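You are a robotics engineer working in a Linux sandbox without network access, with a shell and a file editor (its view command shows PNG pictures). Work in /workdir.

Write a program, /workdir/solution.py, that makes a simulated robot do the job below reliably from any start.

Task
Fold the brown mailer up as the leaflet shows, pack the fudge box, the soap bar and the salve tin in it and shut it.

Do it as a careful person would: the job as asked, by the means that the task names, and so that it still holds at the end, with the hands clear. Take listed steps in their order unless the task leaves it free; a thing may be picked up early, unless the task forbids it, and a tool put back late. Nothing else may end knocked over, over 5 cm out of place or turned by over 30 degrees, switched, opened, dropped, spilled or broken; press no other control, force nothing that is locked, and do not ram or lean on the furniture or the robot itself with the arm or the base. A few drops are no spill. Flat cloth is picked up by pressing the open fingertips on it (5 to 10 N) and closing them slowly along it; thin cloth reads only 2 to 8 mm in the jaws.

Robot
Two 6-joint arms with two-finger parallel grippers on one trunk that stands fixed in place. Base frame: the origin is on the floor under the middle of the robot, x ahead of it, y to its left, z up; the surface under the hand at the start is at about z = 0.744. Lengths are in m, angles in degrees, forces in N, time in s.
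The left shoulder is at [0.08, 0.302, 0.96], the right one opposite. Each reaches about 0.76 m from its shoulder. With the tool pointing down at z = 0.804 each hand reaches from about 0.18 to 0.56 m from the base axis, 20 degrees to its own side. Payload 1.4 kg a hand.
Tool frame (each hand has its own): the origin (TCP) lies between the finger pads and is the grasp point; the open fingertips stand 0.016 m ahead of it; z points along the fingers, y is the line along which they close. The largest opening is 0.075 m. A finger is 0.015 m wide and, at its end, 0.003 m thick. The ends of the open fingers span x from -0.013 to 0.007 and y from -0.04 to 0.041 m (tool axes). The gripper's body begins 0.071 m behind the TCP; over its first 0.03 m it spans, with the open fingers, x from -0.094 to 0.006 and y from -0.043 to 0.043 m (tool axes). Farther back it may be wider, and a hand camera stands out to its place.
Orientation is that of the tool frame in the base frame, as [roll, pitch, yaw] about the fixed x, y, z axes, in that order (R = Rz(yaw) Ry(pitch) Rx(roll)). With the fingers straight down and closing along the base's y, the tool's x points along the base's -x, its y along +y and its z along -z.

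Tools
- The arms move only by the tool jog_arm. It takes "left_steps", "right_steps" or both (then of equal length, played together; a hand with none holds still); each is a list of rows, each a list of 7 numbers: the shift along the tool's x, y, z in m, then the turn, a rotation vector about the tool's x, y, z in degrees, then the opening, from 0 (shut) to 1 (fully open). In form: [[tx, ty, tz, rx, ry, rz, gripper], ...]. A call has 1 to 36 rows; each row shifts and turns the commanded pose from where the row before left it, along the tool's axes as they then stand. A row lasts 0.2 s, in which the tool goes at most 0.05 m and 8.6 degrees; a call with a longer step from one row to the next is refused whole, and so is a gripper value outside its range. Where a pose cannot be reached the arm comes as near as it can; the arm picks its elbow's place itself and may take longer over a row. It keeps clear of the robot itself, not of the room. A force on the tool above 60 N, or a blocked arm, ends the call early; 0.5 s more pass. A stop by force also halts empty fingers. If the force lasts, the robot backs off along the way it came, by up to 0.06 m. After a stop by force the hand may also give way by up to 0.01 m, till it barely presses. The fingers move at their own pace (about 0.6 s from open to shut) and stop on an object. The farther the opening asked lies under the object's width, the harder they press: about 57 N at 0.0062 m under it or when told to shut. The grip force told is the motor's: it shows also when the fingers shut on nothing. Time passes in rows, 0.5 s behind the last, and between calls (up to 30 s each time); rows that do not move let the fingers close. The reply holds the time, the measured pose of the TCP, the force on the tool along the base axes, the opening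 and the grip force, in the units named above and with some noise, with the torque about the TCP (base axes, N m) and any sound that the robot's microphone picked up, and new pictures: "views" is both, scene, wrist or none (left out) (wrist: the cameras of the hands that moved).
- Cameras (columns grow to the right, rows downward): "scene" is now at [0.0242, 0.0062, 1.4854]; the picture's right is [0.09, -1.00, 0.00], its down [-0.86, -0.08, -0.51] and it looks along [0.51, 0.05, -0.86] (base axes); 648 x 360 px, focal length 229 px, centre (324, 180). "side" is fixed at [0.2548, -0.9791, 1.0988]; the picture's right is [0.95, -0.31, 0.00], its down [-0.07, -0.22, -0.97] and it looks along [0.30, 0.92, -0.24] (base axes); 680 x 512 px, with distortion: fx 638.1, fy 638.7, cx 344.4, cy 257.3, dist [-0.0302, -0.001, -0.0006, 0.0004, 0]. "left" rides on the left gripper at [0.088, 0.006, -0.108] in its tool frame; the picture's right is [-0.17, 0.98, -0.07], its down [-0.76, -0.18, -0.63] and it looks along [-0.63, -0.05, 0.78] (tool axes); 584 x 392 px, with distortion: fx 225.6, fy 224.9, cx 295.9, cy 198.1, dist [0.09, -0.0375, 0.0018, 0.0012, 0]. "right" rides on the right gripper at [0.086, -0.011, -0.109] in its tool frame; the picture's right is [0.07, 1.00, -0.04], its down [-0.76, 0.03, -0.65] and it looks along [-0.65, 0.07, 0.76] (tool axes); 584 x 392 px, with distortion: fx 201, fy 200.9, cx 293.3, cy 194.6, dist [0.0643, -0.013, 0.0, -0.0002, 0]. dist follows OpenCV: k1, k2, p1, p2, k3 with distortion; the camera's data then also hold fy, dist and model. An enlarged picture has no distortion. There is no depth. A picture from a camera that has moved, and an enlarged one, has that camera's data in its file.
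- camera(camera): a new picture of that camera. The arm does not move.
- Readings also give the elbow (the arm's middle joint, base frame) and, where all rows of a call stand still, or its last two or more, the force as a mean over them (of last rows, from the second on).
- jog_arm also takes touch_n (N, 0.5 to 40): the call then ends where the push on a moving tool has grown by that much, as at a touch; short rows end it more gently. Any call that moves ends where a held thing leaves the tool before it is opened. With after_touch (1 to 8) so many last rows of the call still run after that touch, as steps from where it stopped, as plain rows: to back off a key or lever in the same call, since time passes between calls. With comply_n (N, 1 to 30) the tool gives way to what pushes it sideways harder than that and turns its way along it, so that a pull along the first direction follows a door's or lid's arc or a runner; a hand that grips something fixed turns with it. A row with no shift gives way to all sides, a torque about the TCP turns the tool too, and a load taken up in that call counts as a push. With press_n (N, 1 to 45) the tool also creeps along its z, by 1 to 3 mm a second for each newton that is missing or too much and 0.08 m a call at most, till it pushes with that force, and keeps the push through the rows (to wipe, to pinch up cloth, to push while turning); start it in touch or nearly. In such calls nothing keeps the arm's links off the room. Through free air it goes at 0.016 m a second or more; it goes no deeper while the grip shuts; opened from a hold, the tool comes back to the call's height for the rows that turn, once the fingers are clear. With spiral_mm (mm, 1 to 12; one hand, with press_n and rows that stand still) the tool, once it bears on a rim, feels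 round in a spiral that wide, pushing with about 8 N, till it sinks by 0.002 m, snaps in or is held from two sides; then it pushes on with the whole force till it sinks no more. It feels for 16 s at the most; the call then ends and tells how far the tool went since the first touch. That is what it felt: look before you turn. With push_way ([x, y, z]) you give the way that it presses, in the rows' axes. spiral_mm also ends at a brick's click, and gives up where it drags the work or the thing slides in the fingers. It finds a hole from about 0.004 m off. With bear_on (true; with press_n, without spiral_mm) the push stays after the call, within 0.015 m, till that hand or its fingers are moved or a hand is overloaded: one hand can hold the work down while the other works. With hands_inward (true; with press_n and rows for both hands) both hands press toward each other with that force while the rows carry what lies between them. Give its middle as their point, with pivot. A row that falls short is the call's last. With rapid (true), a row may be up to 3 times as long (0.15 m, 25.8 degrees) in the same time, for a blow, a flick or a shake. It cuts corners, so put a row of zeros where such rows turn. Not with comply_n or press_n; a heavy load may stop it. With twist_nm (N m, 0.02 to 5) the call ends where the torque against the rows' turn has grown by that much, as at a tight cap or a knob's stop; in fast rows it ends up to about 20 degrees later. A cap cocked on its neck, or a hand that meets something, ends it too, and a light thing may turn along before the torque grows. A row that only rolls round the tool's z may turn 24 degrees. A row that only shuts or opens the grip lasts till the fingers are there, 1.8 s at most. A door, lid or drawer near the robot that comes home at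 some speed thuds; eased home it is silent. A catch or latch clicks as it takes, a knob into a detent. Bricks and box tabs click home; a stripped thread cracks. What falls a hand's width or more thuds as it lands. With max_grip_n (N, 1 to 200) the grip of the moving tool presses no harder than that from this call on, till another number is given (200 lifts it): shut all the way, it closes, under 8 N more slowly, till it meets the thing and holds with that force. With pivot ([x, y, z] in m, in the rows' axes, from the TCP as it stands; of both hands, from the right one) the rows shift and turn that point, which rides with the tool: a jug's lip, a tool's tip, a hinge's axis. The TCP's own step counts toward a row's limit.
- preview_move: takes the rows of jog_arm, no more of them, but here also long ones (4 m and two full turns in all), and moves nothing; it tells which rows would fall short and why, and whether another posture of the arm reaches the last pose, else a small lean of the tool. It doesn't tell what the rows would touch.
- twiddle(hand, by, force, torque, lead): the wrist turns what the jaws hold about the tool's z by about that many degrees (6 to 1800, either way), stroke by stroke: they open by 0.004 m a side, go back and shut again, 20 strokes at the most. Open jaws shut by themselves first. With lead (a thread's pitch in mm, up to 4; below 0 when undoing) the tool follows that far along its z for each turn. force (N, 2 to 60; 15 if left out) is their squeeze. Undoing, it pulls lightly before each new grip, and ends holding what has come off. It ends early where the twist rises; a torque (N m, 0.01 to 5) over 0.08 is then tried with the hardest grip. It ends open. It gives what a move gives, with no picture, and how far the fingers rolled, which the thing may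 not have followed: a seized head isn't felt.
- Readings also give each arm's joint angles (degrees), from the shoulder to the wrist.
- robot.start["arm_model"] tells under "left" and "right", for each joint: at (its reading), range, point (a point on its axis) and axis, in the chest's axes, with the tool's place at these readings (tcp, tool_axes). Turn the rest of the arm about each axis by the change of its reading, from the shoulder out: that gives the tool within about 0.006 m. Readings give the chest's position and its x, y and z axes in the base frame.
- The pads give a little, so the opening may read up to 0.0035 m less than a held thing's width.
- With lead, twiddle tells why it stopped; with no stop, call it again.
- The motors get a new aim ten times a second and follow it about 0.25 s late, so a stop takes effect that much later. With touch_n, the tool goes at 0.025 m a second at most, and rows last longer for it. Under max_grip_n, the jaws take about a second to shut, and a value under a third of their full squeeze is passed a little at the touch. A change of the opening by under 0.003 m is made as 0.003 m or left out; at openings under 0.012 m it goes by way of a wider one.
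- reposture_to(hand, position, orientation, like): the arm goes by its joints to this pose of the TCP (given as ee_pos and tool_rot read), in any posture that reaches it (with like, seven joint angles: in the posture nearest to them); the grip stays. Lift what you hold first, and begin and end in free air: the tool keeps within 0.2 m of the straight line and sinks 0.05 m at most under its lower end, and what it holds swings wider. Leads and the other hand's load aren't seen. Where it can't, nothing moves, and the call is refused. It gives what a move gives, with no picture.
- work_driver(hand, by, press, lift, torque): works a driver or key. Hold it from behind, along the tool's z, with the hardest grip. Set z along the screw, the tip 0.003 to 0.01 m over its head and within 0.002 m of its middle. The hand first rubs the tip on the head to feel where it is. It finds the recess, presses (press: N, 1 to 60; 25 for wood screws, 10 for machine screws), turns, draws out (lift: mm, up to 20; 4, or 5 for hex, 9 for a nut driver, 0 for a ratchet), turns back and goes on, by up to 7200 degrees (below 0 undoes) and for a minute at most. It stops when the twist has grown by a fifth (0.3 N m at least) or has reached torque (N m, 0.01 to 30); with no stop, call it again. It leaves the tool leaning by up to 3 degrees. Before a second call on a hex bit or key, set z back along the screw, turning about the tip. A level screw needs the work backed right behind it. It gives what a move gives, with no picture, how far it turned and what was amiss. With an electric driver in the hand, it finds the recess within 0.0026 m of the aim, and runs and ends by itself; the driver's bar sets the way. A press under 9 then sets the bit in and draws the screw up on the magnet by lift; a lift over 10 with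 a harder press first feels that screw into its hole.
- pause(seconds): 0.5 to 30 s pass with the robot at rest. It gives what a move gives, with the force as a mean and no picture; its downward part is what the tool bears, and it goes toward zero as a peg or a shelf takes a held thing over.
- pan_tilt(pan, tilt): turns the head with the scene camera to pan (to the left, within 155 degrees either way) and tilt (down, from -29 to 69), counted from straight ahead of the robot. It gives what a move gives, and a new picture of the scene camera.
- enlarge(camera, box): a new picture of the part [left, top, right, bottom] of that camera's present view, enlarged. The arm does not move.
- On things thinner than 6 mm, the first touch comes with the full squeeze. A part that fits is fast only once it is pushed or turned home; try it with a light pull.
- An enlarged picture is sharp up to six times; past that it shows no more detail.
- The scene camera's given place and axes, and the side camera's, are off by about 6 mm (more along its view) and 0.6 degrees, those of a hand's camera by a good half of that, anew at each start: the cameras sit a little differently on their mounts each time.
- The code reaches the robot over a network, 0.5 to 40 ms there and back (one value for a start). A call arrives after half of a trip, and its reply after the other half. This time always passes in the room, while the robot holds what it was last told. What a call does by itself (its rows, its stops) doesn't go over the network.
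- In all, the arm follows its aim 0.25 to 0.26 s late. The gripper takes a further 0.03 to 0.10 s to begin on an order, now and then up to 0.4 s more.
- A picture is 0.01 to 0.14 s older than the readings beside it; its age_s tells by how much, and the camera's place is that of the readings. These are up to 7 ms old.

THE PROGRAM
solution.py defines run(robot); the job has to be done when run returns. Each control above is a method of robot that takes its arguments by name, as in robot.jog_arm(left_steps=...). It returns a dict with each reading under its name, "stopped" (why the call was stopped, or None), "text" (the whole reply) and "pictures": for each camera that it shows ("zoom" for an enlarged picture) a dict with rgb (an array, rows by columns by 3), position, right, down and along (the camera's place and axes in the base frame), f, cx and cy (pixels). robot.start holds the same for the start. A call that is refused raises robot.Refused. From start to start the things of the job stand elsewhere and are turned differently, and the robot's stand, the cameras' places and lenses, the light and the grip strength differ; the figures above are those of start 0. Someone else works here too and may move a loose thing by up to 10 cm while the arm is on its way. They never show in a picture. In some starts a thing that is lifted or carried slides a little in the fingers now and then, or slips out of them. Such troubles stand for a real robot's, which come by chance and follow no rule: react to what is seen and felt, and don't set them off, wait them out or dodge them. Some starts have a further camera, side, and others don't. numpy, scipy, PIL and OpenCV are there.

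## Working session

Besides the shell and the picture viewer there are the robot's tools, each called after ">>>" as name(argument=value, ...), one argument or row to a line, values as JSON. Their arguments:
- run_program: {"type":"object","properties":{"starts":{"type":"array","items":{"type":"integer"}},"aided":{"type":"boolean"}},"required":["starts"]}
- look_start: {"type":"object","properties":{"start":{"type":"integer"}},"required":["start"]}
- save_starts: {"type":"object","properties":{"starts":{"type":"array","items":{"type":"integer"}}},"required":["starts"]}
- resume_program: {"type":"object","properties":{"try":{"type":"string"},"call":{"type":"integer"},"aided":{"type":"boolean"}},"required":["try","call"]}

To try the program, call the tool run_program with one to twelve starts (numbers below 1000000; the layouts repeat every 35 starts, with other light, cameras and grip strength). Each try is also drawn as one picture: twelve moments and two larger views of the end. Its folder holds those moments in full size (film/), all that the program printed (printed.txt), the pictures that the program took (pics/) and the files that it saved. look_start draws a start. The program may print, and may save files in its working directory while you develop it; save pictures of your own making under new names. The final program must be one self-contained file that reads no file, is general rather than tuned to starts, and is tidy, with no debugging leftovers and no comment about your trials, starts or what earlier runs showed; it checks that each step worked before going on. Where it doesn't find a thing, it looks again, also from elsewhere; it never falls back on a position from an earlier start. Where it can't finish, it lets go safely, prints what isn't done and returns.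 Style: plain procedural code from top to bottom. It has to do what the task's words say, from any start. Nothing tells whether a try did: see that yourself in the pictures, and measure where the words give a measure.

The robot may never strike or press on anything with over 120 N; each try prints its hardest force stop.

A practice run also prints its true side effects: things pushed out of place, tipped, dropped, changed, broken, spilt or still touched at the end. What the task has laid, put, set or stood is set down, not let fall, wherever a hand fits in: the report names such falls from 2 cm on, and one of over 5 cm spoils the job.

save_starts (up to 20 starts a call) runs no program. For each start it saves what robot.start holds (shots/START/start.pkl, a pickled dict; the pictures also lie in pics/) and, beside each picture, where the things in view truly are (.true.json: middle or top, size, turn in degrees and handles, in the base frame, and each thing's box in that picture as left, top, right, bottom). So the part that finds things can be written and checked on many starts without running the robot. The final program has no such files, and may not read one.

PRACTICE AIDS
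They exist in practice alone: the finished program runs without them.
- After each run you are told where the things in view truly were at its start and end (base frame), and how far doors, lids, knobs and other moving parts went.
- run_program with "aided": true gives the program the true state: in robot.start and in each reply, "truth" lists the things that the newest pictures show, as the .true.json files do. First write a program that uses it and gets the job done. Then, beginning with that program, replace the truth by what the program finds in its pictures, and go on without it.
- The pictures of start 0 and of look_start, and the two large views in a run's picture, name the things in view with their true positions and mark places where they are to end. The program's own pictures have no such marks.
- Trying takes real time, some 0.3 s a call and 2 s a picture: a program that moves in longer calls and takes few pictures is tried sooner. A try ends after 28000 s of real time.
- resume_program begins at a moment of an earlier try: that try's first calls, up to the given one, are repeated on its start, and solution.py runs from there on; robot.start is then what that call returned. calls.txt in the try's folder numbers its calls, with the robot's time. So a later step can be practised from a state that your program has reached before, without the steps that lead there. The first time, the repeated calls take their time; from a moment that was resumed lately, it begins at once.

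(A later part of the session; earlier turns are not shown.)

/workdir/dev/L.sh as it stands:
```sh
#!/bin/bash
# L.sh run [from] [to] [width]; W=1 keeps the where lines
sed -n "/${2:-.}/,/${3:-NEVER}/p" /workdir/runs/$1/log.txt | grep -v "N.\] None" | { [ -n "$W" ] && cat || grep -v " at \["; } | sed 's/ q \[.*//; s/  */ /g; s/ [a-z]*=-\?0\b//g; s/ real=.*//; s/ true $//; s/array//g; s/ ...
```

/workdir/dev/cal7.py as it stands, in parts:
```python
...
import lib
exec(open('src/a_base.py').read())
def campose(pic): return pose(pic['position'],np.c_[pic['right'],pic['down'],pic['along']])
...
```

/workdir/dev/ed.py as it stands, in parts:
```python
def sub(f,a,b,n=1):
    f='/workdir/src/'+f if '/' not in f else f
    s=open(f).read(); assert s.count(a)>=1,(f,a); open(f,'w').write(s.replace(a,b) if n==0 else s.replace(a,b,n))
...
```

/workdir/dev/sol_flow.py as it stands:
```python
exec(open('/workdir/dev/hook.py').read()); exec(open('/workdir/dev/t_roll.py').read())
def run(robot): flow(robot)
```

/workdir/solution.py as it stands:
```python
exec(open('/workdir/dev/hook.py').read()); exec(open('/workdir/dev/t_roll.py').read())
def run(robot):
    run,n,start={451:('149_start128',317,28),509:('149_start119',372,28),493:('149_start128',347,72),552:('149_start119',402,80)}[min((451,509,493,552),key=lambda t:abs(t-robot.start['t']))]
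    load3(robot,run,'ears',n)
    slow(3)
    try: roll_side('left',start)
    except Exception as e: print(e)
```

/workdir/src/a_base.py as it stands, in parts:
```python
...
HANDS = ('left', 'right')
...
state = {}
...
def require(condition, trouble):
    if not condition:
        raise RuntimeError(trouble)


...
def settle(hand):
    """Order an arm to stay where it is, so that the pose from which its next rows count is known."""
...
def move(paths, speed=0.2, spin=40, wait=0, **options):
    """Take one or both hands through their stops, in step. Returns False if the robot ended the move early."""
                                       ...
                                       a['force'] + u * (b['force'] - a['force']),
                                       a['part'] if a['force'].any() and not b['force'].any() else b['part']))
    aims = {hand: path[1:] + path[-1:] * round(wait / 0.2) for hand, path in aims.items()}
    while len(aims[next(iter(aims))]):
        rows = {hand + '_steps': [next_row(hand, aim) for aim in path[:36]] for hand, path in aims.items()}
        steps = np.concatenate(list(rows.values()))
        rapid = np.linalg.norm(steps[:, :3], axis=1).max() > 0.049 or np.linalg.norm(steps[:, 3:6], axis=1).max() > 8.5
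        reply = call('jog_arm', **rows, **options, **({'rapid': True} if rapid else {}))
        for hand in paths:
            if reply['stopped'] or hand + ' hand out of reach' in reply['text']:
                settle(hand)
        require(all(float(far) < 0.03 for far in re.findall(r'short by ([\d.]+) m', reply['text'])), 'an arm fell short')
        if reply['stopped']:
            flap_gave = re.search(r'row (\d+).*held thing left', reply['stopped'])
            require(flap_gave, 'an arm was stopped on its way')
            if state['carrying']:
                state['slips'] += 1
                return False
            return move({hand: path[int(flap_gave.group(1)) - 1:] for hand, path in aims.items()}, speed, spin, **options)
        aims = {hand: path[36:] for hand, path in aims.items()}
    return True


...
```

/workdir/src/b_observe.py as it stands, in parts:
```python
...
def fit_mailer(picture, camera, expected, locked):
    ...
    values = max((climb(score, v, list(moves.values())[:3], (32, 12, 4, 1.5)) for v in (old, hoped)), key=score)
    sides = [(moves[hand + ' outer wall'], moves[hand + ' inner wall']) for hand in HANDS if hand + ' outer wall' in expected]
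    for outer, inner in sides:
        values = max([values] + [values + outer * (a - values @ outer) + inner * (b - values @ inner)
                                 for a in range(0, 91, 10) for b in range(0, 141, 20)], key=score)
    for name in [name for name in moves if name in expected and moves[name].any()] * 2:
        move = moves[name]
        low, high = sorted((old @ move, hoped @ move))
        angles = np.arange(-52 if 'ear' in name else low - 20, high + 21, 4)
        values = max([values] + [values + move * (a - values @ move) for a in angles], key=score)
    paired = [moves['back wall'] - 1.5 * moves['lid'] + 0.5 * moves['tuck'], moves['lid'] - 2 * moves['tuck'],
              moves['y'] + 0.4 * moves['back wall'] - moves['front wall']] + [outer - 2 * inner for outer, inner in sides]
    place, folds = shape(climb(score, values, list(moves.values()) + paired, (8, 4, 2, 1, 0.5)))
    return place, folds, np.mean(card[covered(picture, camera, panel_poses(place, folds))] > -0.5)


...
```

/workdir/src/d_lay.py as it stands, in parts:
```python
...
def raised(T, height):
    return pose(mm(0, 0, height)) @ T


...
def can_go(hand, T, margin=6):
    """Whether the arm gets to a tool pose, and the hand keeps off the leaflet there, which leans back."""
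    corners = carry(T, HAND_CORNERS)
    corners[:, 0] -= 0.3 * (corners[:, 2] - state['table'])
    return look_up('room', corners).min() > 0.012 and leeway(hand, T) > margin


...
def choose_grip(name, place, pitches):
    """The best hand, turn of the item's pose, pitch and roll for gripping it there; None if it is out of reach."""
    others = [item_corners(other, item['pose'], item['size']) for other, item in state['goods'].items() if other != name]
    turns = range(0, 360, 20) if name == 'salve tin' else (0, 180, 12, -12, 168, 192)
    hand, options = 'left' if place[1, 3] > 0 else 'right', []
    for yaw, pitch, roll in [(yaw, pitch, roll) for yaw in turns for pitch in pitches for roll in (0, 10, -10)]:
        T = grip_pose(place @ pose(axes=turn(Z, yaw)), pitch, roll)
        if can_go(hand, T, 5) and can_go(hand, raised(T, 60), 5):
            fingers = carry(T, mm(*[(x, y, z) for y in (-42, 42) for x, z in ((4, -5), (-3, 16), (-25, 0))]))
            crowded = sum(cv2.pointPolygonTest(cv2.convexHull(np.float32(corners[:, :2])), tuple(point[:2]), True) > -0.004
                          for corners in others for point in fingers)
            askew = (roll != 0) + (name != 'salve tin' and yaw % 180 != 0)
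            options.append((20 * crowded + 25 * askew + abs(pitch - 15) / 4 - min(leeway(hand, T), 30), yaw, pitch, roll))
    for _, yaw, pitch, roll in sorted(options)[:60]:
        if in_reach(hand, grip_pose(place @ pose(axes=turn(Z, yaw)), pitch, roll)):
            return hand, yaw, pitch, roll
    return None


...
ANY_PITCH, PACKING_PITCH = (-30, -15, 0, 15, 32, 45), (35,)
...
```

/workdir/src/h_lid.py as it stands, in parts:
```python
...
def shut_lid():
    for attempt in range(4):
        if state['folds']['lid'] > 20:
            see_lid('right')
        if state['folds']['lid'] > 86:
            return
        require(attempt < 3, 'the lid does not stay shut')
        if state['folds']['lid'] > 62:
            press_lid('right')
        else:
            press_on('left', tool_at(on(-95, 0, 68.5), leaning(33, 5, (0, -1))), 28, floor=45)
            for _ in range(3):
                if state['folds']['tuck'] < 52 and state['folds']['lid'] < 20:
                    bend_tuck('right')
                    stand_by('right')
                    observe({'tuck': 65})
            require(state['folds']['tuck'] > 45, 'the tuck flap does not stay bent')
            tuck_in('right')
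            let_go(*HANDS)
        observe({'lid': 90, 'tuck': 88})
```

View /workdir/pics/m.png

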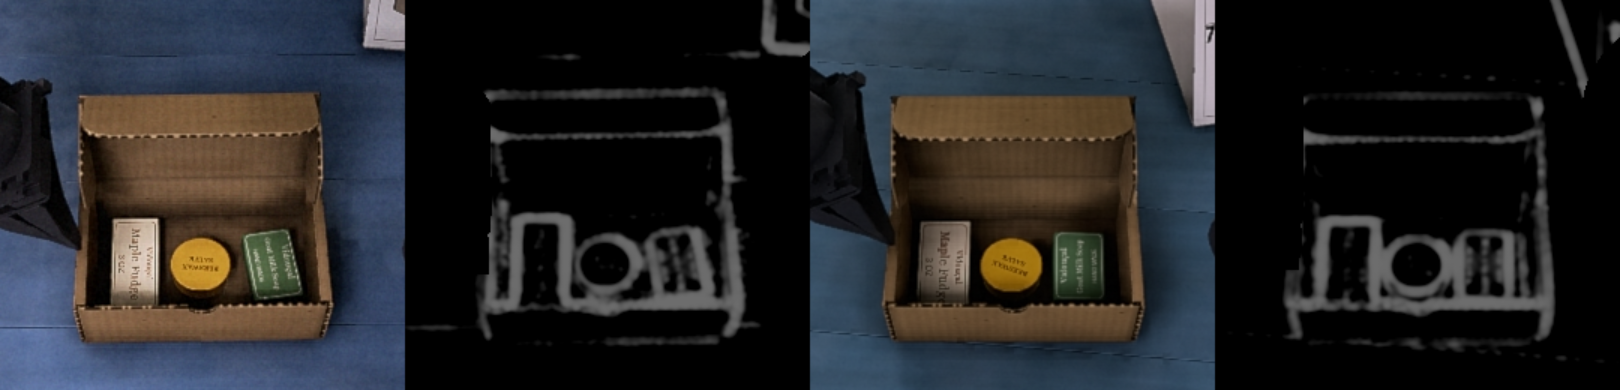

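```bash
cd /workdir && python3 - <<'E'
exec(open('dev/ed.py').read())
sub('b_observe.py',"high + 21, 4)","high + 21, 4 if 'ear' in name else 2)")
sub('a_base.py','''        for hand in paths:
            if reply['stopped'] or hand + ' hand out of reach' in reply['text']:
                settle(hand)
''','''        held = {hand: [state[hand]['aim']] for hand in HANDS}
        for hand in HANDS:
            if reply['stopped'] or hand + ' hand out of reach' in reply['text']:
                settle(hand)
''')
sub('a_base.py','''            return move({hand: path[int(flap_gave.group(1)) - 1:] for hand, path in aims.items()}, speed, spin, **options)
''','''            rest = {hand: path[min(int(flap_gave.group(1)), len(path)) - 1:] for hand, path in aims.items()}
            return move({**held, **rest}, speed, spin, **options)
''')
sub('d_lay.py','''        if can_go(hand, T, 5) and can_go(hand, raised(T, 60), 5):
''','''        askew = (roll != 0) + (name != 'salve tin' and yaw % 180 != 0)
        if can_go(hand, T, 5) and can_go(hand, raised(T, 60), 5) and not (askew and pitches == PACKING_PITCH):
''')
sub('d_lay.py','''                          for corners in others for point in fingers)
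            askew = (roll != 0) + (name != 'salve tin' and yaw % 180 != 0)
''','''                          for corners in others for point in fingers)
''')
sub('g_pack.py',"> 80.5:","> 79:")
sub('h_lid.py',"""            require(state['folds']['tuck'] > 45, 'the tuck flap does not stay bent')
""","""            require(state['folds']['tuck'] > 45, 'the tuck flap does not stay bent')
            state['folds']['tuck'] = min(state['folds']['tuck'], 75)    # free, a crease springs back at least so far
""")
E
python3 dev/o2.py '149_start122/V_5[79]*shut_lid' '149_start122/V_600*shut_lid'; cat dev/build.py; grep -n "plan_push" -B1 -A32 src/d_lay.py | sed -n 1,5p >/dev/null; dev/L.sh 149_start161 "SAVED laid" "SAVED front" 200
```

```text
time 0.48469340801239014 [1. 1. 1. 1.]
x +0.8±0.9 y -0.8±1.1 yaw -0.2±0.4 fw -0.7±0.7 bw -0.3±0.3 l +0.8±0.8 t +0.9±0.9 lfe +0.3±0.5 low +0.1±0.4 lwt -3.0±3.0 liw +3.6±3.7 lw -0.2±0.4 rfe +0.5±0.5 row +0.4±0.4 rwt -2.6±2.7 riw +3.3±3.3 rw +0.1±0.2
# builds the self-contained program from src/, without the dev calls
import glob,re,sys
s=''.join(open(f).read() for f in sorted(glob.glob('/workdir/src/*.py')))
D=r"(?:some|where|look|look2|goods|inbox)\(.*\)"
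s=re.sub(r"^ *print\('side view'.*\n",'',s,flags=re.M)
s=re.sub(r"^ *"+D+r"\n",'',s,flags=re.M)
s=re.sub(r"; "+D+r"$",'',s,flags=re.M)
s=re.sub(r"^ *state\['expected'\].*\n",'',s,flags=re.M)
open(sys.argv[1] if len(sys.argv)>1 else '/workdir/solution.py','w').write(s)
99 blank [374. -18.] -14.7 | SAVED laid at call 101 t=111
 fw=28
 fw=102
front_wall 143 t=178 moved 1,3,1.5 fw=57 lfe=-3 match 0.98 | err 0.1,-0.1,0.0
 fw=58
 lfe=-77 fw=161 rfe=-77
front_wall 167 t=209 moved 0,-7,0.0 fw=93 lfe=-42 rfe=-42 match 0.98 | err 0.1,-0.2,-0.1
SAVED front at call 169 t=211
```

```bash
cd /workdir && cp dev/sol_flow.py solution.py && python3 dev/build.py hist/155.py
```

```text
(no output)
```

>>> run_program(
  starts=[130,131,133,134,135,136,137,138,139,140,141,142],
  aided=true,
)

```text
start 130: the program ran to its end; ended at 1004 s after 779 calls; force stops 0; side effects: none; picture: runs/155_start130/film.png
truly, at the start (base frame, m): brown mailer middle [0.413, -0.044, 0.743], turned -162.0 degrees; fudge box middle [0.322, 0.108, 0.752], turned 45.0 degrees; brown mailer inside top [0.414, -0.048, 0.745], turned -162.0 degrees; soap bar middle [0.474, 0.319, 0.751], turned 177.0 degrees; salve tin middle [0.299, -0.495, 0.751], turned 51.0 degrees; brown mailer right back ear middle [0.326, -0.168, 0.743], turned to 0.0 degrees (shut 90.0, open 0.0); brown mailer right lid wing middle [0.365, -0.252, 0.743], turned to 0.0 degrees (shut 90.0, open 0.0); brown mailer back wall middle [0.442, -0.131, 0.743], turned to -0.0 degrees (shut 90.0, open 0.0); brown mailer right outer wall middle [0.289, -0.086, 0.743], turned to -0.0 degrees (shut 90.0, open 0.0); brown mailer front wall middle [0.384, 0.042, 0.743], turned to 0.0 degrees (shut 90.0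, open 0.0); brown mailer right wall top middle [0.255, -0.097, 0.743], turned to -0.0 degrees (shut 90.0, open 0.0); brown mailer lid middle [0.47, -0.217, 0.743], turned to -0.0 degrees (shut 90.0, open 0.0); brown mailer right front ear middle [0.27, 0.003, 0.743], turned to -0.0 degrees (shut 90.0, open 0.0); brown mailer right inner wall middle [0.221, -0.108, 0.743], turned to -0.0 degrees (shut 90.0, open 0.0); brown mailer tuck flap middle [0.497, -0.299, 0.743], turned to -0.0 degrees (shut 90.0, open 0.0); brown mailer left front ear middle [0.5, 0.079, 0.743], turned to -0.0 degrees (shut 90.0, open 0.0)
truly, at the end (base frame, m): brown mailer middle [0.412, -0.002, 0.743], turned -90.0 degrees; soap bar middle [0.42, -0.057, 0.754], turned -176.0 degrees
truly, parts that move: brown mailer right back ear turns from 90 (shut) to 0 (open) degrees: 0 at the start, -36.3 to 150.6 on the way, 89.5 at the end; brown mailer right lid wing turns from 90 (shut) to 0 (open) degrees: 0 at the start, 0 to 157.6 on the way, 90.7 at the end; brown mailer back wall turns from 90 (shut) to 0 (open) degrees: -0 at the start, -0 to 152.2 on the way, 90.8 at the end; brown mailer right outer wall turns from 90 (shut) to 0 (open) degrees: -0 at the start, -0 to 90.4 on the way, 89.6 at the end; brown mailer front wall turns from 90 (shut) to 0 (open) degrees: 0 at the start, 0 to 160.2 on the way, 89.4 at the end; brown mailer right wall top turns from 90 (shut) to 0 (open) degrees: -0 at the start, -0.4 to 98.6 on the way, 88.7 at the end; brown mailer lid turns from 90 (shut) to 0 (open) degrees: -0 at the start, -1 to 91.5 on the way, 91.4 at the end; brown mailer right front ear turns from 90 (shut) to 0 (open) degrees: -0 at the start, -74.7 to 162.8 on the way, 89.5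 at the end

start 131: the program ran to its end; ended at 780 s after 607 calls; force stops 0; side effects: none; picture: runs/155_start131/film.png
truly, at the start (base frame, m): brown mailer middle [0.376, 0.077, 0.737], turned -64.0 degrees; fudge box middle [0.344, 0.386, 0.746], turned -169.0 degrees; brown mailer inside top [0.38, 0.079, 0.738], turned -64.0 degrees; soap bar middle [0.383, 0.308, 0.746], turned 23.0 degrees; salve tin middle [0.487, -0.283, 0.746], turned 120.0 degrees; brown mailer left wall top middle [0.303, 0.227, 0.737], turned to 0.0 degrees (shut 90.0, open 0.0); brown mailer left outer wall middle [0.318, 0.194, 0.737], turned to -0.0 degrees (shut 90.0, open 0.0); brown mailer left inner wall middle [0.287, 0.258, 0.737], turned to 0.0 degrees (shut 90.0, open 0.0); brown mailer front wall middle [0.294, 0.037, 0.737], turned to 0.0 degrees (shut 90.0, open 0.0); brown mailer right front ear middle [0.349, -0.072, 0.737], turned to -0.0 degrees (shut 90.0, open 0.0); brown mailer left back ear middle [0.404, 0.225, 0.737], turned to 0.0 degrees (shut 90.0, open 0.0); brown mailer left front ear middle [0.242, 0.146, 0.737], turned to -0.0 degrees (shut 90.0, open 0.0); brown mailer right outer wall middle [0.434, -0.041, 0.737], turned to -0.0 degrees (shut 90.0, open 0.0); brown mailer left lid wing middle [0.491, 0.257, 0.737], turned to 0.0 degrees (shut 90.0, open 0.0); brown mailer right wall top middle [0.45, -0.073, 0.737], turned to 0.0 degrees (shut 90.0, open 0.0); brown mailer back wall middle [0.458, 0.117, 0.737], turned to -0.0 degrees (shut 90.0, open 0.0)
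truly, at the end (base frame, m): brown mailer middle [0.411, -0.002, 0.737], turned -89.0 degrees; soap bar middle [0.415, -0.061, 0.749], turned 1.0 degrees; salve tin middle [0.413, -0.001, 0.749], turned 118.0 degrees
truly, parts that move: brown mailer left wall top turns from 90 (shut) to 0 (open) degrees: 0 at the start, 0 to 98.6 on the way, 92.6 at the end; brown mailer left outer wall turns from 90 (shut) to 0 (open) degrees: -0 at the start, -0 to 90.4 on the way, 89.6 at the end; brown mailer left inner wall turns from 90 (shut) to 0 (open) degrees: 0 at the start, 0 to 109.5 on the way, 86.7 at the end; brown mailer front wall turns from 90 (shut) to 0 (open) degrees: 0 at the start, 0 to 160.2 on the way, 89.2 at the end; brown mailer right front ear turns from 90 (shut) to 0 (open) degrees: -0 at the start, -74.7 to 155.7 on the way, 89.5 at the end; brown mailer left back ear turns from 90 (shut) to 0 (open) degrees: 0 at the start, -66.5 to 156 on the way, 89.5 at the end; brown mailer left front ear turns from 90 (shut) to 0 (open) degrees: -0 at the start, -74.7 to 155.4 on the way, 89.5 at the end; brown mailer right outer wall turns from 90 (shut) to 0 (open) degrees: -0 at the start, -0 to 90.4 on the way, 89.6 at the end

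start 133: the program ran to its end; ended at 398 s after 321 calls; force stops 0; side effects: none; picture: runs/155_start133/film.png
truly, at the start (base frame, m): brown mailer middle [0.455, -0.214, 0.734], turned 149.0 degrees; fudge box middle [0.44, 0.283, 0.743], turned 81.0 degrees; brown mailer inside top [0.453, -0.218, 0.736], turned 149.0 degrees; soap bar middle [0.551, 0.169, 0.742], turned 69.0 degrees; salve tin middle [0.472, -0.636, 0.742], turned -151.0 degrees; brown mailer right lid wing middle [0.266, -0.311, 0.734], turned to 0.0 degrees (shut 90.0, open 0.0); brown mailer right back ear middle [0.305, -0.228, 0.734], turned to -0.0 degrees (shut 90.0, open 0.0); brown mailer lid middle [0.361, -0.369, 0.734], turned to -0.0 degrees (shut 90.0, open 0.0); brown mailer back wall middle [0.408, -0.292, 0.734], turned to -0.0 degrees (shut 90.0, open 0.0); brown mailer right outer wall middle [0.344, -0.146, 0.734], turned to -0.0 degrees (shut 90.0, open 0.0); brown mailer right wall top middle [0.313, -0.127, 0.734], turned to -0.0 degrees (shut 90.0, open 0.0); brown mailer right inner wall middle [0.283, -0.109, 0.734], turned to -0.0 degrees (shut 90.0, open 0.0); brown mailer tuck flap middle [0.316, -0.442, 0.734], turned to -0.0 degrees (shut 90.0, open 0.0); brown mailer right front ear middle [0.399, -0.074, 0.734], turned to -0.0 degrees (shut 90.0, open 0.0); brown mailer left lid wing middle [0.455, -0.427, 0.734], turned to 0.0 degrees (shut 90.0, open 0.0); brown mailer left back ear middle [0.512, -0.354, 0.734], turned to 0.0 degrees (shut 90.0, open 0.0)
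truly, at the end (base frame, m): brown mailer middle [0.403, 0.041, 0.734], turned 89.0 degrees; fudge box middle [0.519, 0.435, 0.743], turned 81.0 degrees; brown mailer inside top [0.399, 0.041, 0.736], turned 89.0 degrees; soap bar middle [0.578, 0.345, 0.742], turned 68.0 degrees; salve tin middle [0.472, -0.636, 0.742], turned -151.0 degrees
truly, parts that move: brown mailer right lid wing turns from 90 (shut) to 0 (open) degrees: 0 at the start, 0 to 0 on the way, 0 at the end; brown mailer right back ear turns from 90 (shut) to 0 (open) degrees: -0 at the start, -0 to -0 on the way, 0 at the end; brown mailer lid turns from 90 (shut) to 0 (open) degrees: -0 at the start, -0 to -0 on the way, -0 at the end; brown mailer back wall turns from 90 (shut) to 0 (open) degrees: -0 at the start, -0 to -0 on the way, -0 at the end; brown mailer right outer wall turns from 90 (shut) to 0 (open) degrees: -0 at the start, -0 to -0 on the way, 0 at the end; brown mailer right wall top turns from 90 (shut) to 0 (open) degrees: -0 at the start, -0 to -0 on the way, 0 at the end; brown mailer right inner wall turns from 90 (shut) to 0 (open) degrees: -0 at the start, -0 to -0 on the way, -0 at the end; brown mailer tuck flap turns from 90 (shut) to 0 (open) degrees: -0 at the start, -0 to -0 on the way, 0 at the end
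FAILED laid 262 t=317 RuntimeError('the flat mailer cannot be laid square') ['lay_square:298']
FAILED laid 291 t=358 RuntimeError('the flat mailer cannot be laid square') ['lay_square:298']
FAILED laid 314 t=389 RuntimeError('the flat mailer cannot be laid square') ['lay_square:298']

start 134: the program ran to its end; ended at 474 s after 352 calls; force stops 0; side effects: none; picture: runs/155_start134/film.png
truly, at the start (base frame, m): brown mailer middle [0.453, 0.154, 0.751], turned -141.0 degrees; fudge box middle [0.386, 0.383, 0.759], turned 86.0 degrees; brown mailer inside top [0.456, 0.151, 0.753], turned -141.0 degrees; soap bar middle [0.293, 0.428, 0.76], turned -20.0 degrees; salve tin middle [0.508, -0.343, 0.759], turned 163.0 degrees; brown mailer right inner wall middle [0.297, 0.026, 0.751], turned to 0.0 degrees (shut 90.0, open 0.0); brown mailer right wall top middle [0.324, 0.048, 0.751], turned to 0.0 degrees (shut 90.0, open 0.0); brown mailer front wall middle [0.395, 0.224, 0.751], turned to 0.0 degrees (shut 90.0, open 0.0); brown mailer right outer wall middle [0.352, 0.071, 0.751], turned to -0.0 degrees (shut 90.0, open 0.0); brown mailer right back ear middle [0.417, 0.007, 0.751], turned to 0.0 degrees (shut 90.0, open 0.0); brown mailer right front ear middle [0.302, 0.147, 0.751], turned to -0.0 degrees (shut 90.0, open 0.0); brown mailer left front ear middle [0.49, 0.301, 0.751], turned to -0.0 degrees (shut 90.0, open 0.0); brown mailer right lid wing middle [0.483, -0.057, 0.751], turned to 0.0 degrees (shut 90.0, open 0.0); brown mailer back wall middle [0.511, 0.083, 0.751], turned to -0.0 degrees (shut 90.0, open 0.0); brown mailer left outer wall middle [0.554, 0.237, 0.751], turned to -0.0 degrees (shut 90.0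, open 0.0); brown mailer left wall top middle [0.582, 0.26, 0.751], turned to 0.0 degrees (shut 90.0, open 0.0)
truly, at the end (base frame, m): brown mailer middle [0.403, 0.264, 0.752], turned -27.0 degrees; fudge box middle [0.417, 0.428, 0.759], turned 88.0 degrees; brown mailer inside top [0.405, 0.268, 0.754], turned -27.0 degrees; soap bar middle [0.294, 0.437, 0.76], turned -13.0 degrees; salve tin middle [0.508, -0.343, 0.759], turned 163.0 degrees; brown mailer left lid wing middle [0.35, 0.405, 0.835], turned to -1.3 degrees (shut 90.0, open 0.0); brown mailer left back ear middle [0.334, 0.396, 0.768], turned to 4.7 degrees (shut 90.0, open 0.0); brown mailer left inner wall middle [0.222, 0.354, 0.755], turned to 0.0 degrees (shut 90.0, open 0.0); brown mailer left wall top middle [0.254, 0.339, 0.754], turned to -0.0 degrees (shut 90.0, open 0.0); brown mailer tuck flap middle [0.431, 0.317, 0.9], turned to 48.6 degrees (shut 90.0, open 0.0); brown mailer left outer wall middle [0.286, 0.323, 0.754], turned to -0.0 degrees (shut 90.0, open 0.0); brown mailer lid middle [0.45, 0.355, 0.833], turned to 83.1 degrees (shut 90.0, open 0.0); brown mailer left front ear middle [0.267, 0.249, 0.786], turned to -40.3 degrees (shut 90.0, open 0.0); brown mailer back wall middle [0.443, 0.344, 0.765], turned to 23.4 degrees (shut 90.0, open 0.0)
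truly, parts that move: brown mailer right inner wall turns from 90 (shut) to 0 (open) degrees: 0 at the start, 0 to 0.2 on the way, 0.1 at the end; brown mailer right wall top turns from 90 (shut) to 0 (open) degrees: 0 at the start, -0.2 to 0 on the way, -0.1 at the end; brown mailer front wall turns from 90 (shut) to 0 (open) degrees: 0 at the start, -0.1 to 160.3 on the way, 92.9 at the end; brown mailer right outer wall turns from 90 (shut) to 0 (open) degrees: -0 at the start, -0 to 0.6 on the way, 0.6 at the end; brown mailer right back ear turns from 90 (shut) to 0 (open) degrees: 0 at the start, 0 to 0 on the way, 0 at the end; brown mailer right front ear turns from 90 (shut) to 0 (open) degrees: -0 at the start, -75 to -0 on the way, -40.5 at the end; brown mailer left front ear turns from 90 (shut) to 0 (open) degrees: -0 at the start, -75 to -0 on the way, -40.3 at the end; brown mailer right lid wing turns from 90 (shut) to 0 (open) degrees: 0 at the start, -4 to 0.1 on the way, -1.3 at the end
FAILED ears 255 t=346 RuntimeError('the mailer cannot be turned toward the robot') ['fold_ears:68']
FAILED ears 303 t=409 RuntimeError('the mailer cannot be turned toward the robot') ['fold_ears:68']
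FAILED ears 347 t=467 RuntimeError('the mailer cannot be turned toward the robot') ['fold_ears:68']

start 135: the program ran to its end; ended at 773 s after 616 calls; force stops 0; side effects: none; picture: runs/155_start135/film.png
truly, at the start (base frame, m): brown mailer middle [0.454, 0.115, 0.734], turned -85.0 degrees; fudge box middle [0.457, -0.29, 0.742], turned -153.0 degrees; brown mailer inside top [0.458, 0.115, 0.736], turned -85.0 degrees; soap bar middle [0.386, 0.464, 0.743], turned 105.0 degrees; salve tin middle [0.593, 0.329, 0.743], turned -179.0 degrees; brown mailer left front ear middle [0.353, 0.227, 0.734], turned to -0.0 degrees (shut 90.0, open 0.0); brown mailer right front ear middle [0.376, -0.015, 0.734], turned to -0.0 degrees (shut 90.0, open 0.0); brown mailer left outer wall middle [0.441, 0.245, 0.734], turned to -0.0 degrees (shut 90.0, open 0.0); brown mailer left wall top middle [0.438, 0.281, 0.734], turned to 0.0 degrees (shut 90.0, open 0.0); brown mailer front wall middle [0.363, 0.106, 0.734], turned to 0.0 degrees (shut 90.0, open 0.0); brown mailer left inner wall middle [0.435, 0.316, 0.734], turned to 0.0 degrees (shut 90.0, open 0.0); brown mailer right wall top middle [0.47, -0.051, 0.734], turned to 0.0 degrees (shut 90.0, open 0.0); brown mailer right inner wall middle [0.473, -0.087, 0.734], turned to 0.0 degrees (shut 90.0, open 0.0); brown mailer right outer wall middle [0.466, -0.016, 0.734], turned to -0.0 degrees (shut 90.0, open 0.0); brown mailer left back ear middle [0.532, 0.244, 0.734], turned to 0.0 degrees (shut 90.0, open 0.0); brown mailer right back ear middle [0.555, 0.003, 0.734], turned to 0.0 degrees (shut 90.0, open 0.0)
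truly, at the end (base frame, m): brown mailer middle [0.411, 0.002, 0.734], turned -89.0 degrees; soap bar middle [0.413, -0.055, 0.746], turned 1.0 degrees; salve tin middle [0.411, 0.005, 0.746], turned -126.0 degrees
truly, parts that move: brown mailer left front ear turns from 90 (shut) to 0 (open) degrees: -0 at the start, -73.9 to 157.9 on the way, 89.6 at the end; brown mailer right front ear turns from 90 (shut) to 0 (open) degrees: -0 at the start, -73.9 to 156.3 on the way, 89.5 at the end; brown mailer left outer wall turns from 90 (shut) to 0 (open) degrees: -0 at the start, -0.7 to 90.4 on the way, 89.6 at the end; brown mailer left wall top turns from 90 (shut) to 0 (open) degrees: 0 at the start, -0.1 to 93 on the way, 91.6 at the end; brown mailer front wall turns from 90 (shut) to 0 (open) degrees: 0 at the start, 0 to 159.9 on the way, 89.3 at the end; brown mailer left inner wall turns from 90 (shut) to 0 (open) degrees: 0 at the start, 0 to 109.5 on the way, 87.8 at the end; brown mailer right wall top turns from 90 (shut) to 0 (open) degrees: 0 at the start, -0.4 to 98.7 on the way, 92.7 at the end; brown mailer right inner wall turns from 90 (shut) to 0 (open) degrees: 0 at the start, 0 to 110.2 on the way, 86.7 at the end

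start 136: the program ran to its end; ended at 803 s after 631 calls; force stops 0; side effects: none; picture: runs/155_start136/film.png
truly, at the start (base frame, m): brown mailer middle [0.453, 0.089, 0.735], turned -79.0 degrees; fudge box middle [0.478, 0.408, 0.743], turned -63.0 degrees; brown mailer inside top [0.457, 0.089, 0.736], turned -79.0 degrees; soap bar middle [0.345, -0.313, 0.743], turned -117.0 degrees; salve tin middle [0.723, 0.325, 0.743], turned 106.0 degrees; brown mailer left front ear middle [0.342, 0.191, 0.735], turned to -0.0 degrees (shut 90.0, open 0.0); brown mailer left inner wall middle [0.415, 0.287, 0.735], turned to 0.0 degrees (shut 90.0, open 0.0); brown mailer left wall top middle [0.421, 0.253, 0.735], turned to 0.0 degrees (shut 90.0, open 0.0); brown mailer left outer wall middle [0.428, 0.217, 0.735], turned to -0.0 degrees (shut 90.0, open 0.0); brown mailer right front ear middle [0.387, -0.047, 0.735], turned to -0.0 degrees (shut 90.0, open 0.0); brown mailer front wall middle [0.363, 0.071, 0.735], turned to 0.0 degrees (shut 90.0, open 0.0); brown mailer left back ear middle [0.519, 0.225, 0.735], turned to 0.0 degrees (shut 90.0, open 0.0); brown mailer right outer wall middle [0.478, -0.04, 0.735], turned to -0.0 degrees (shut 90.0, open 0.0); brown mailer right wall top middle [0.485, -0.075, 0.735], turned to 0.0 degrees (shut 90.0, open 0.0); brown mailer right inner wall middle [0.491, -0.11, 0.735], turned to 0.0 degrees (shut 90.0, open 0.0); brown mailer back wall middle [0.543, 0.106, 0.735], turned to -0.0 degrees (shut 90.0, open 0.0)
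truly, at the end (base frame, m): brown mailer middle [0.411, 0.012, 0.735], turned -88.0 degrees; soap bar middle [0.414, -0.047, 0.746], turned -177.0 degrees; salve tin middle [0.416, 0.014, 0.746], turned 153.0 degrees
truly, parts that move: brown mailer left front ear turns from 90 (shut) to 0 (open) degrees: -0 at the start, -74.9 to 156.5 on the way, 89.5 at the end; brown mailer left inner wall turns from 90 (shut) to 0 (open) degrees: 0 at the start, 0 to 108.9 on the way, 90.4 at the end; brown mailer left wall top turns from 90 (shut) to 0 (open) degrees: 0 at the start, 0 to 98.5 on the way, 89 at the end; brown mailer left outer wall turns from 90 (shut) to 0 (open) degrees: -0 at the start, -0.1 to 90.4 on the way, 89.6 at the end; brown mailer right front ear turns from 90 (shut) to 0 (open) degrees: -0 at the start, -74.9 to 157.6 on the way, 89.5 at the end; brown mailer front wall turns from 90 (shut) to 0 (open) degrees: 0 at the start, 0 to 160.2 on the way, 89.2 at the end; brown mailer left back ear turns from 90 (shut) to 0 (open) degrees: 0 at the start, -66.8 to 154.1 on the way, 89.5 at the end; brown mailer right outer wall turns from 90 (shut) to 0 (open) degrees: -0 at the start, -0 to 90.4 on the way, 89.6 at the end

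start 137: the program ran to its end; ended at 862 s after 685 calls; force stops 0; side effects: none; picture: runs/155_start137/film.png
truly, at the start (base frame, m): brown mailer middle [0.464, 0.019, 0.741], turned 155.0 degrees; fudge box middle [0.298, -0.293, 0.75], turned -94.0 degrees; brown mailer inside top [0.462, 0.015, 0.742], turned 155.0 degrees; soap bar middle [0.305, 0.357, 0.748], turned -25.0 degrees; salve tin middle [0.531, 0.307, 0.748], turned 143.0 degrees; brown mailer right back ear middle [0.316, -0.012, 0.741], turned to 0.0 degrees (shut 90.0, open 0.0); brown mailer right lid wing middle [0.287, -0.099, 0.741], turned to 0.0 degrees (shut 90.0, open 0.0); brown mailer right wall top middle [0.313, 0.089, 0.741], turned to 0.0 degrees (shut 90.0, open 0.0); brown mailer right outer wall middle [0.345, 0.074, 0.741], turned to -0.0 degrees (shut 90.0, open 0.0); brown mailer right inner wall middle [0.281, 0.104, 0.741], turned to 0.0 degrees (shut 90.0, open 0.0); brown mailer lid middle [0.388, -0.146, 0.741], turned to -0.0 degrees (shut 90.0, open 0.0); brown mailer back wall middle [0.425, -0.064, 0.741], turned to -0.0 degrees (shut 90.0, open 0.0); brown mailer right front ear middle [0.392, 0.152, 0.741], turned to -0.0 degrees (shut 90.0, open 0.0); brown mailer tuck flap middle [0.351, -0.224, 0.741], turned to -0.0 degrees (shut 90.0, open 0.0); brown mailer front wall middle [0.503, 0.101, 0.741], turned to 0.0 degrees (shut 90.0, open 0.0); brown mailer left lid wing middle [0.488, -0.193, 0.741], turned to 0.0 degrees (shut 90.0, open 0.0)
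truly, at the end (base frame, m): soap bar middle [0.431, -0.07, 0.751], turned -1.0 degrees
truly, parts that move: brown mailer right back ear turns from 90 (shut) to 0 (open) degrees: 0 at the start, -75.7 to 155.4 on the way, 89.5 at the end; brown mailer right lid wing turns from 90 (shut) to 0 (open) degrees: 0 at the start, 0 to 162.8 on the way, 93.6 at the end; brown mailer right wall top turns from 90 (shut) to 0 (open) degrees: 0 at the start, -0.3 to 98.3 on the way, 92.5 at the end; brown mailer right outer wall turns from 90 (shut) to 0 (open) degrees: -0 at the start, -0 to 90.4 on the way, 89.6 at the end; brown mailer right inner wall turns from 90 (shut) to 0 (open) degrees: 0 at the start, 0 to 117.7 on the way, 86.8 at the end; brown mailer lid turns from 90 (shut) to 0 (open) degrees: -0 at the start, -17.9 to 78.4 on the way, 77.9 at the end; brown mailer back wall turns from 90 (shut) to 0 (open) degrees: -0 at the start, -0 to 162 on the way, 90.7 at the end; brown mailer right front ear turns from 90 (shut) to 0 (open) degrees: -0 at the start, -76.6 to 161.9 on the way, 89.5 at the end

start 138: the program ran to its end; ended at 854 s after 655 calls; force stops 0; side effects: none; picture: runs/155_start138/film.png
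truly, at the start (base frame, m): brown mailer middle [0.463, 0.003, 0.74], turned -169.0 degrees; fudge box middle [0.435, 0.192, 0.748], turned 54.0 degrees; brown mailer inside top [0.464, -0.001, 0.742], turned -169.0 degrees; soap bar middle [0.558, 0.273, 0.749], turned 29.0 degrees; salve tin middle [0.319, -0.246, 0.749], turned -82.0 degrees; brown mailer right back ear middle [0.361, -0.108, 0.74], turned to 0.0 degrees (shut 90.0, open 0.0); brown mailer right wall top middle [0.299, -0.028, 0.74], turned to -0.0 degrees (shut 90.0, open 0.0); brown mailer right outer wall middle [0.335, -0.022, 0.74], turned to -0.0 degrees (shut 90.0, open 0.0); brown mailer right inner wall middle [0.265, -0.035, 0.74], turned to -0.0 degrees (shut 90.0, open 0.0); brown mailer right lid wing middle [0.388, -0.197, 0.74], turned to 0.0 degrees (shut 90.0, open 0.0); brown mailer right front ear middle [0.327, 0.069, 0.74], turned to -0.0 degrees (shut 90.0, open 0.0); brown mailer back wall middle [0.48, -0.087, 0.74], turned to -0.0 degrees (shut 90.0, open 0.0); brown mailer lid middle [0.497, -0.175, 0.74], turned to -0.0 degrees (shut 90.0, open 0.0); brown mailer front wall middle [0.446, 0.092, 0.74], turned to 0.0 degrees (shut 90.0, open 0.0); brown mailer tuck flap middle [0.513, -0.26, 0.74], turned to -0.0 degrees (shut 90.0, open 0.0); brown mailer left back ear middle [0.599, -0.063, 0.74], turned to 0.0 degrees (shut 90.0, open 0.0)
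truly, at the end (base frame, m): brown mailer middle [0.414, 0.003, 0.74], turned -88.0 degrees; soap bar middle [0.417, -0.052, 0.752], turned 4.0 degrees
truly, parts that move: brown mailer right back ear turns from 90 (shut) to 0 (open) degrees: 0 at the start, -74.3 to 155 on the way, 89.5 at the end; brown mailer right wall top turns from 90 (shut) to 0 (open) degrees: -0 at the start, -0.4 to 98 on the way, 93.1 at the end; brown mailer right outer wall turns from 90 (shut) to 0 (open) degrees: -0 at the start, -0 to 90.4 on the way, 89.6 at the end; brown mailer right inner wall turns from 90 (shut) to 0 (open) degrees: -0 at the start, -0 to 111.1 on the way, 86.3 at the end; brown mailer right lid wing turns from 90 (shut) to 0 (open) degrees: 0 at the start, 0 to 159.6 on the way, 91.8 at the end; brown mailer right front ear turns from 90 (shut) to 0 (open) degrees: -0 at the start, -75.2 to 157.3 on the way, 89.5 at the end; brown mailer back wall turns from 90 (shut) to 0 (open) degrees: -0 at the start, -0 to 161.3 on the way, 91.1 at the end; brown mailer lid turns from 90 (shut) to 0 (open) degrees: -0 at the start, -16.5 to 91.2 on the way, 91.2 at the end

start 139: the program ran to its end; ended at 783 s after 612 calls; force stops 0; side effects: none; picture: runs/155_start139/film.png
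truly, at the start (base frame, m): brown mailer middle [0.324, -0.068, 0.745], turned -114.0 degrees; fudge box middle [0.53, 0.135, 0.754], turned 119.0 degrees; brown mailer inside top [0.327, -0.069, 0.747], turned -114.0 degrees; soap bar middle [0.232, 0.282, 0.754], turned 13.0 degrees; salve tin middle [0.334, -0.379, 0.754], turned 82.0 degrees; brown mailer right back ear middle [0.356, -0.215, 0.745], turned to 0.0 degrees (shut 90.0, open 0.0); brown mailer left front ear middle [0.291, 0.08, 0.745], turned to -0.0 degrees (shut 90.0, open 0.0); brown mailer right outer wall middle [0.27, -0.187, 0.745], turned to -0.0 degrees (shut 90.0, open 0.0); brown mailer right wall top middle [0.255, -0.22, 0.745], turned to 0.0 degrees (shut 90.0, open 0.0); brown mailer left wall top middle [0.392, 0.085, 0.745], turned to 0.0 degrees (shut 90.0, open 0.0); brown mailer left outer wall middle [0.377, 0.052, 0.745], turned to -0.0 degrees (shut 90.0, open 0.0); brown mailer left inner wall middle [0.406, 0.117, 0.745], turned to 0.0 degrees (shut 90.0, open 0.0); brown mailer right inner wall middle [0.241, -0.252, 0.745], turned to 0.0 degrees (shut 90.0, open 0.0); brown mailer right lid wing middle [0.444, -0.244, 0.745], turned to 0.0 degrees (shut 90.0, open 0.0); brown mailer back wall middle [0.407, -0.105, 0.745], turned to -0.0 degrees (shut 90.0, open 0.0); brown mailer right front ear middle [0.192, -0.142, 0.745], turned to -0.0 degrees (shut 90.0, open 0.0)
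truly, at the end (base frame, m): brown mailer middle [0.416, -0.005, 0.745], turned -89.0 degrees; soap bar middle [0.425, -0.062, 0.757], turned 1.0 degrees; salve tin middle [0.419, -0.005, 0.757], turned 40.0 degrees
truly, parts that move: brown mailer right back ear turns from 90 (shut) to 0 (open) degrees: 0 at the start, -76.1 to 158 on the way, 89.5 at the end; brown mailer left front ear turns from 90 (shut) to 0 (open) degrees: -0 at the start, -73.6 to 158.4 on the way, 89.6 at the end; brown mailer right outer wall turns from 90 (shut) to 0 (open) degrees: -0 at the start, -0 to 90.4 on the way, 89.6 at the end; brown mailer right wall top turns from 90 (shut) to 0 (open) degrees: 0 at the start, -0.3 to 98.5 on the way, 93 at the end; brown mailer left wall top turns from 90 (shut) to 0 (open) degrees: 0 at the start, 0 to 94 on the way, 92.7 at the end; brown mailer left outer wall turns from 90 (shut) to 0 (open) degrees: -0 at the start, -0 to 90.4 on the way, 89.6 at the end; brown mailer left inner wall turns from 90 (shut) to 0 (open) degrees: 0 at the start, 0 to 119.4 on the way, 86.7 at the end; brown mailer right inner wall turns from 90 (shut) to 0 (open) degrees: 0 at the start, 0 to 103 on the way, 86.4 at the end

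start 140: the program ran to its end; ended at 746 s after 584 calls; force stops 0; side effects: none; picture: runs/155_start140/film.png
truly, at the start (base frame, m): brown mailer middle [0.446, 0.127, 0.745], turned 25.0 degrees; fudge box middle [0.326, 0.448, 0.754], turned 38.0 degrees; brown mailer inside top [0.444, 0.131, 0.747], turned 25.0 degrees; soap bar middle [0.573, 0.342, 0.754], turned -110.0 degrees; salve tin middle [0.327, -0.161, 0.754], turned -31.0 degrees; brown mailer left inner wall middle [0.263, 0.042, 0.745], turned to -0.0 degrees (shut 90.0, open 0.0); brown mailer left wall top middle [0.295, 0.057, 0.745], turned to -0.0 degrees (shut 90.0, open 0.0); brown mailer left outer wall middle [0.327, 0.072, 0.745], turned to -0.0 degrees (shut 90.0, open 0.0); brown mailer left front ear middle [0.374, -0.006, 0.745], turned to -0.0 degrees (shut 90.0, open 0.0); brown mailer left back ear middle [0.298, 0.158, 0.745], turned to 0.0 degrees (shut 90.0, open 0.0); brown mailer left lid wing middle [0.268, 0.245, 0.745], turned to 0.0 degrees (shut 90.0, open 0.0); brown mailer lid middle [0.369, 0.292, 0.745], turned to -0.0 degrees (shut 90.0, open 0.0); brown mailer tuck flap middle [0.333, 0.37, 0.745], turned to -0.0 degrees (shut 90.0, open 0.0); brown mailer back wall middle [0.407, 0.21, 0.745], turned to -0.0 degrees (shut 90.0, open 0.0); brown mailer front wall middle [0.484, 0.044, 0.745], turned to 0.0 degrees (shut 90.0, open 0.0); brown mailer right lid wing middle [0.47, 0.339, 0.745], turned to 0.0 degrees (shut 90.0, open 0.0)
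truly, at the end (base frame, m): brown mailer middle [0.408, -0.002, 0.745], turned -89.0 degrees; soap bar middle [0.413, -0.061, 0.757], turned -179.0 degrees; salve tin middle [0.41, -0.002, 0.757], turned -96.0 degrees
truly, parts that move: brown mailer left inner wall turns from 90 (shut) to 0 (open) degrees: -0 at the start, -0 to 109.5 on the way, 90.3 at the end; brown mailer left wall top turns from 90 (shut) to 0 (open) degrees: -0 at the start, -0.1 to 98.9 on the way, 89 at the end; brown mailer left outer wall turns from 90 (shut) to 0 (open) degrees: -0 at the start, -0 to 90.4 on the way, 89.6 at the end; brown mailer left front ear turns from 90 (shut) to 0 (open) degrees: -0 at the start, -73.1 to 155.7 on the way, 89.5 at the end; brown mailer left back ear turns from 90 (shut) to 0 (open) degrees: 0 at the start, -70.4 to 154 on the way, 89.9 at the end; brown mailer left lid wing turns from 90 (shut) to 0 (open) degrees: 0 at the start, 0 to 158.8 on the way, 90.7 at the end; brown mailer lid turns from 90 (shut) to 0 (open) degrees: -0 at the start, -20.7 to 91.1 on the way, 91.1 at the end; brown mailer tuck flap turns from 90 (shut) to 0 (open) degrees: -0 at the start, -0 to 111.6 on the way, 88.5 at the end

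start 141: the program ran to its end; ended at 752 s after 592 calls; force stops 0; side effects: none; picture: runs/155_start141/film.png
truly, at the start (base frame, m): brown mailer middle [0.45, 0.049, 0.748], turned -72.0 degrees; fudge box middle [0.422, 0.408, 0.757], turned -104.0 degrees; brown mailer inside top [0.454, 0.05, 0.749], turned -72.0 degrees; soap bar middle [0.419, -0.222, 0.756], turned -16.0 degrees; salve tin middle [0.624, 0.47, 0.757], turned -161.0 degrees; brown mailer front wall middle [0.363, 0.02, 0.748], turned to 0.0 degrees (shut 90.0, open 0.0); brown mailer right front ear middle [0.402, -0.095, 0.748], turned to -0.0 degrees (shut 90.0, open 0.0); brown mailer left front ear middle [0.326, 0.135, 0.748], turned to -0.0 degrees (shut 90.0, open 0.0); brown mailer right outer wall middle [0.491, -0.076, 0.748], turned to -0.0 degrees (shut 90.0, open 0.0); brown mailer right wall top middle [0.502, -0.11, 0.748], turned to 0.0 degrees (shut 90.0, open 0.0); brown mailer right inner wall middle [0.513, -0.143, 0.748], turned to 0.0 degrees (shut 90.0, open 0.0); brown mailer left outer wall middle [0.409, 0.173, 0.748], turned to -0.0 degrees (shut 90.0, open 0.0); brown mailer left wall top middle [0.397, 0.207, 0.748], turned to 0.0 degrees (shut 90.0, open 0.0); brown mailer left inner wall middle [0.386, 0.241, 0.748], turned to 0.0 degrees (shut 90.0, open 0.0); brown mailer back wall middle [0.537, 0.078, 0.748], turned to -0.0 degrees (shut 90.0, open 0.0); brown mailer right back ear middle [0.574, -0.038, 0.748], turned to 0.0 degrees (shut 90.0, open 0.0)
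truly, at the end (base frame, m): soap bar middle [0.423, -0.058, 0.759], turned 1.0 degrees
truly, parts that move: brown mailer front wall turns from 90 (shut) to 0 (open) degrees: 0 at the start, 0 to 160.1 on the way, 89.2 at the end; brown mailer right front ear turns from 90 (shut) to 0 (open) degrees: -0 at the start, -74.6 to 152.1 on the way, 89.5 at the end; brown mailer left front ear turns from 90 (shut) to 0 (open) degrees: -0 at the start, -74.6 to 152.5 on the way, 89.5 at the end; brown mailer right outer wall turns from 90 (shut) to 0 (open) degrees: -0 at the start, -0 to 90.4 on the way, 89.6 at the end; brown mailer right wall top turns from 90 (shut) to 0 (open) degrees: 0 at the start, -0.3 to 98.7 on the way, 92.5 at the end; brown mailer right inner wall turns from 90 (shut) to 0 (open) degrees: 0 at the start, 0 to 111 on the way, 86.9 at the end; brown mailer left outer wall turns from 90 (shut) to 0 (open) degrees: -0 at the start, -0 to 90.4 on the way, 89.6 at the end; brown mailer left wall top turns from 90 (shut) to 0 (open) degrees: 0 at the start, 0 to 94.1 on the way, 92.4 at the end

start 142: the program ran to its end; ended at 765 s after 595 calls; force stops 0; side effects: none; picture: runs/155_start142/film.png
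truly, at the start (base frame, m): brown mailer middle [0.411, 0.211, 0.751], turned -48.0 degrees; fudge box middle [0.379, 0.506, 0.759], turned -49.0 degrees; brown mailer inside top [0.414, 0.214, 0.753], turned -48.0 degrees; soap bar middle [0.653, 0.499, 0.759], turned 147.0 degrees; salve tin middle [0.404, -0.213, 0.758], turned -163.0 degrees; brown mailer left inner wall middle [0.276, 0.362, 0.751], turned to 0.0 degrees (shut 90.0, open 0.0); brown mailer left wall top middle [0.3, 0.336, 0.751], turned to -0.0 degrees (shut 90.0, open 0.0); brown mailer left back ear middle [0.397, 0.362, 0.751], turned to 0.0 degrees (shut 90.0, open 0.0); brown mailer left outer wall middle [0.324, 0.309, 0.751], turned to -0.0 degrees (shut 90.0, open 0.0); brown mailer left lid wing middle [0.473, 0.416, 0.751], turned to 0.0 degrees (shut 90.0, open 0.0); brown mailer front wall middle [0.343, 0.15, 0.751], turned to 0.0 degrees (shut 90.0, open 0.0); brown mailer right front ear middle [0.425, 0.061, 0.751], turned to -0.0 degrees (shut 90.0, open 0.0); brown mailer left front ear middle [0.263, 0.241, 0.751], turned to -0.0 degrees (shut 90.0, open 0.0); brown mailer back wall middle [0.479, 0.272, 0.751], turned to -0.0 degrees (shut 90.0, open 0.0); brown mailer lid middle [0.546, 0.332, 0.751], turned to -0.0 degrees (shut 90.0, open 0.0); brown mailer right outer wall middle [0.498, 0.114, 0.751], turned to -0.0 degrees (shut 90.0, open 0.0)
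truly, at the end (base frame, m): brown mailer middle [0.408, 0.003, 0.751], turned -91.0 degrees; soap bar middle [0.41, -0.056, 0.762], turned -180.0 degrees
truly, parts that move: brown mailer left inner wall turns from 90 (shut) to 0 (open) degrees: 0 at the start, 0 to 117 on the way, 86.6 at the end; brown mailer left wall top turns from 90 (shut) to 0 (open) degrees: -0 at the start, -0 to 99 on the way, 92.8 at the end; brown mailer left back ear turns from 90 (shut) to 0 (open) degrees: 0 at the start, -74.6 to 155.4 on the way, 89.5 at the end; brown mailer left outer wall turns from 90 (shut) to 0 (open) degrees: -0 at the start, -0 to 90.4 on the way, 89.6 at the end; brown mailer left lid wing turns from 90 (shut) to 0 (open) degrees: 0 at the start, 0 to 158.9 on the way, 91.4 at the end; brown mailer front wall turns from 90 (shut) to 0 (open) degrees: 0 at the start, 0 to 160.6 on the way, 89.3 at the end; brown mailer right front ear turns from 90 (shut) to 0 (open) degrees: -0 at the start, -76.1 to 158.8 on the way, 89.5 at the end; brown mailer left front ear turns from 90 (shut) to 0 (open) degrees: -0 at the start, -76.1 to 157 on the way, 89.5 at the end
```

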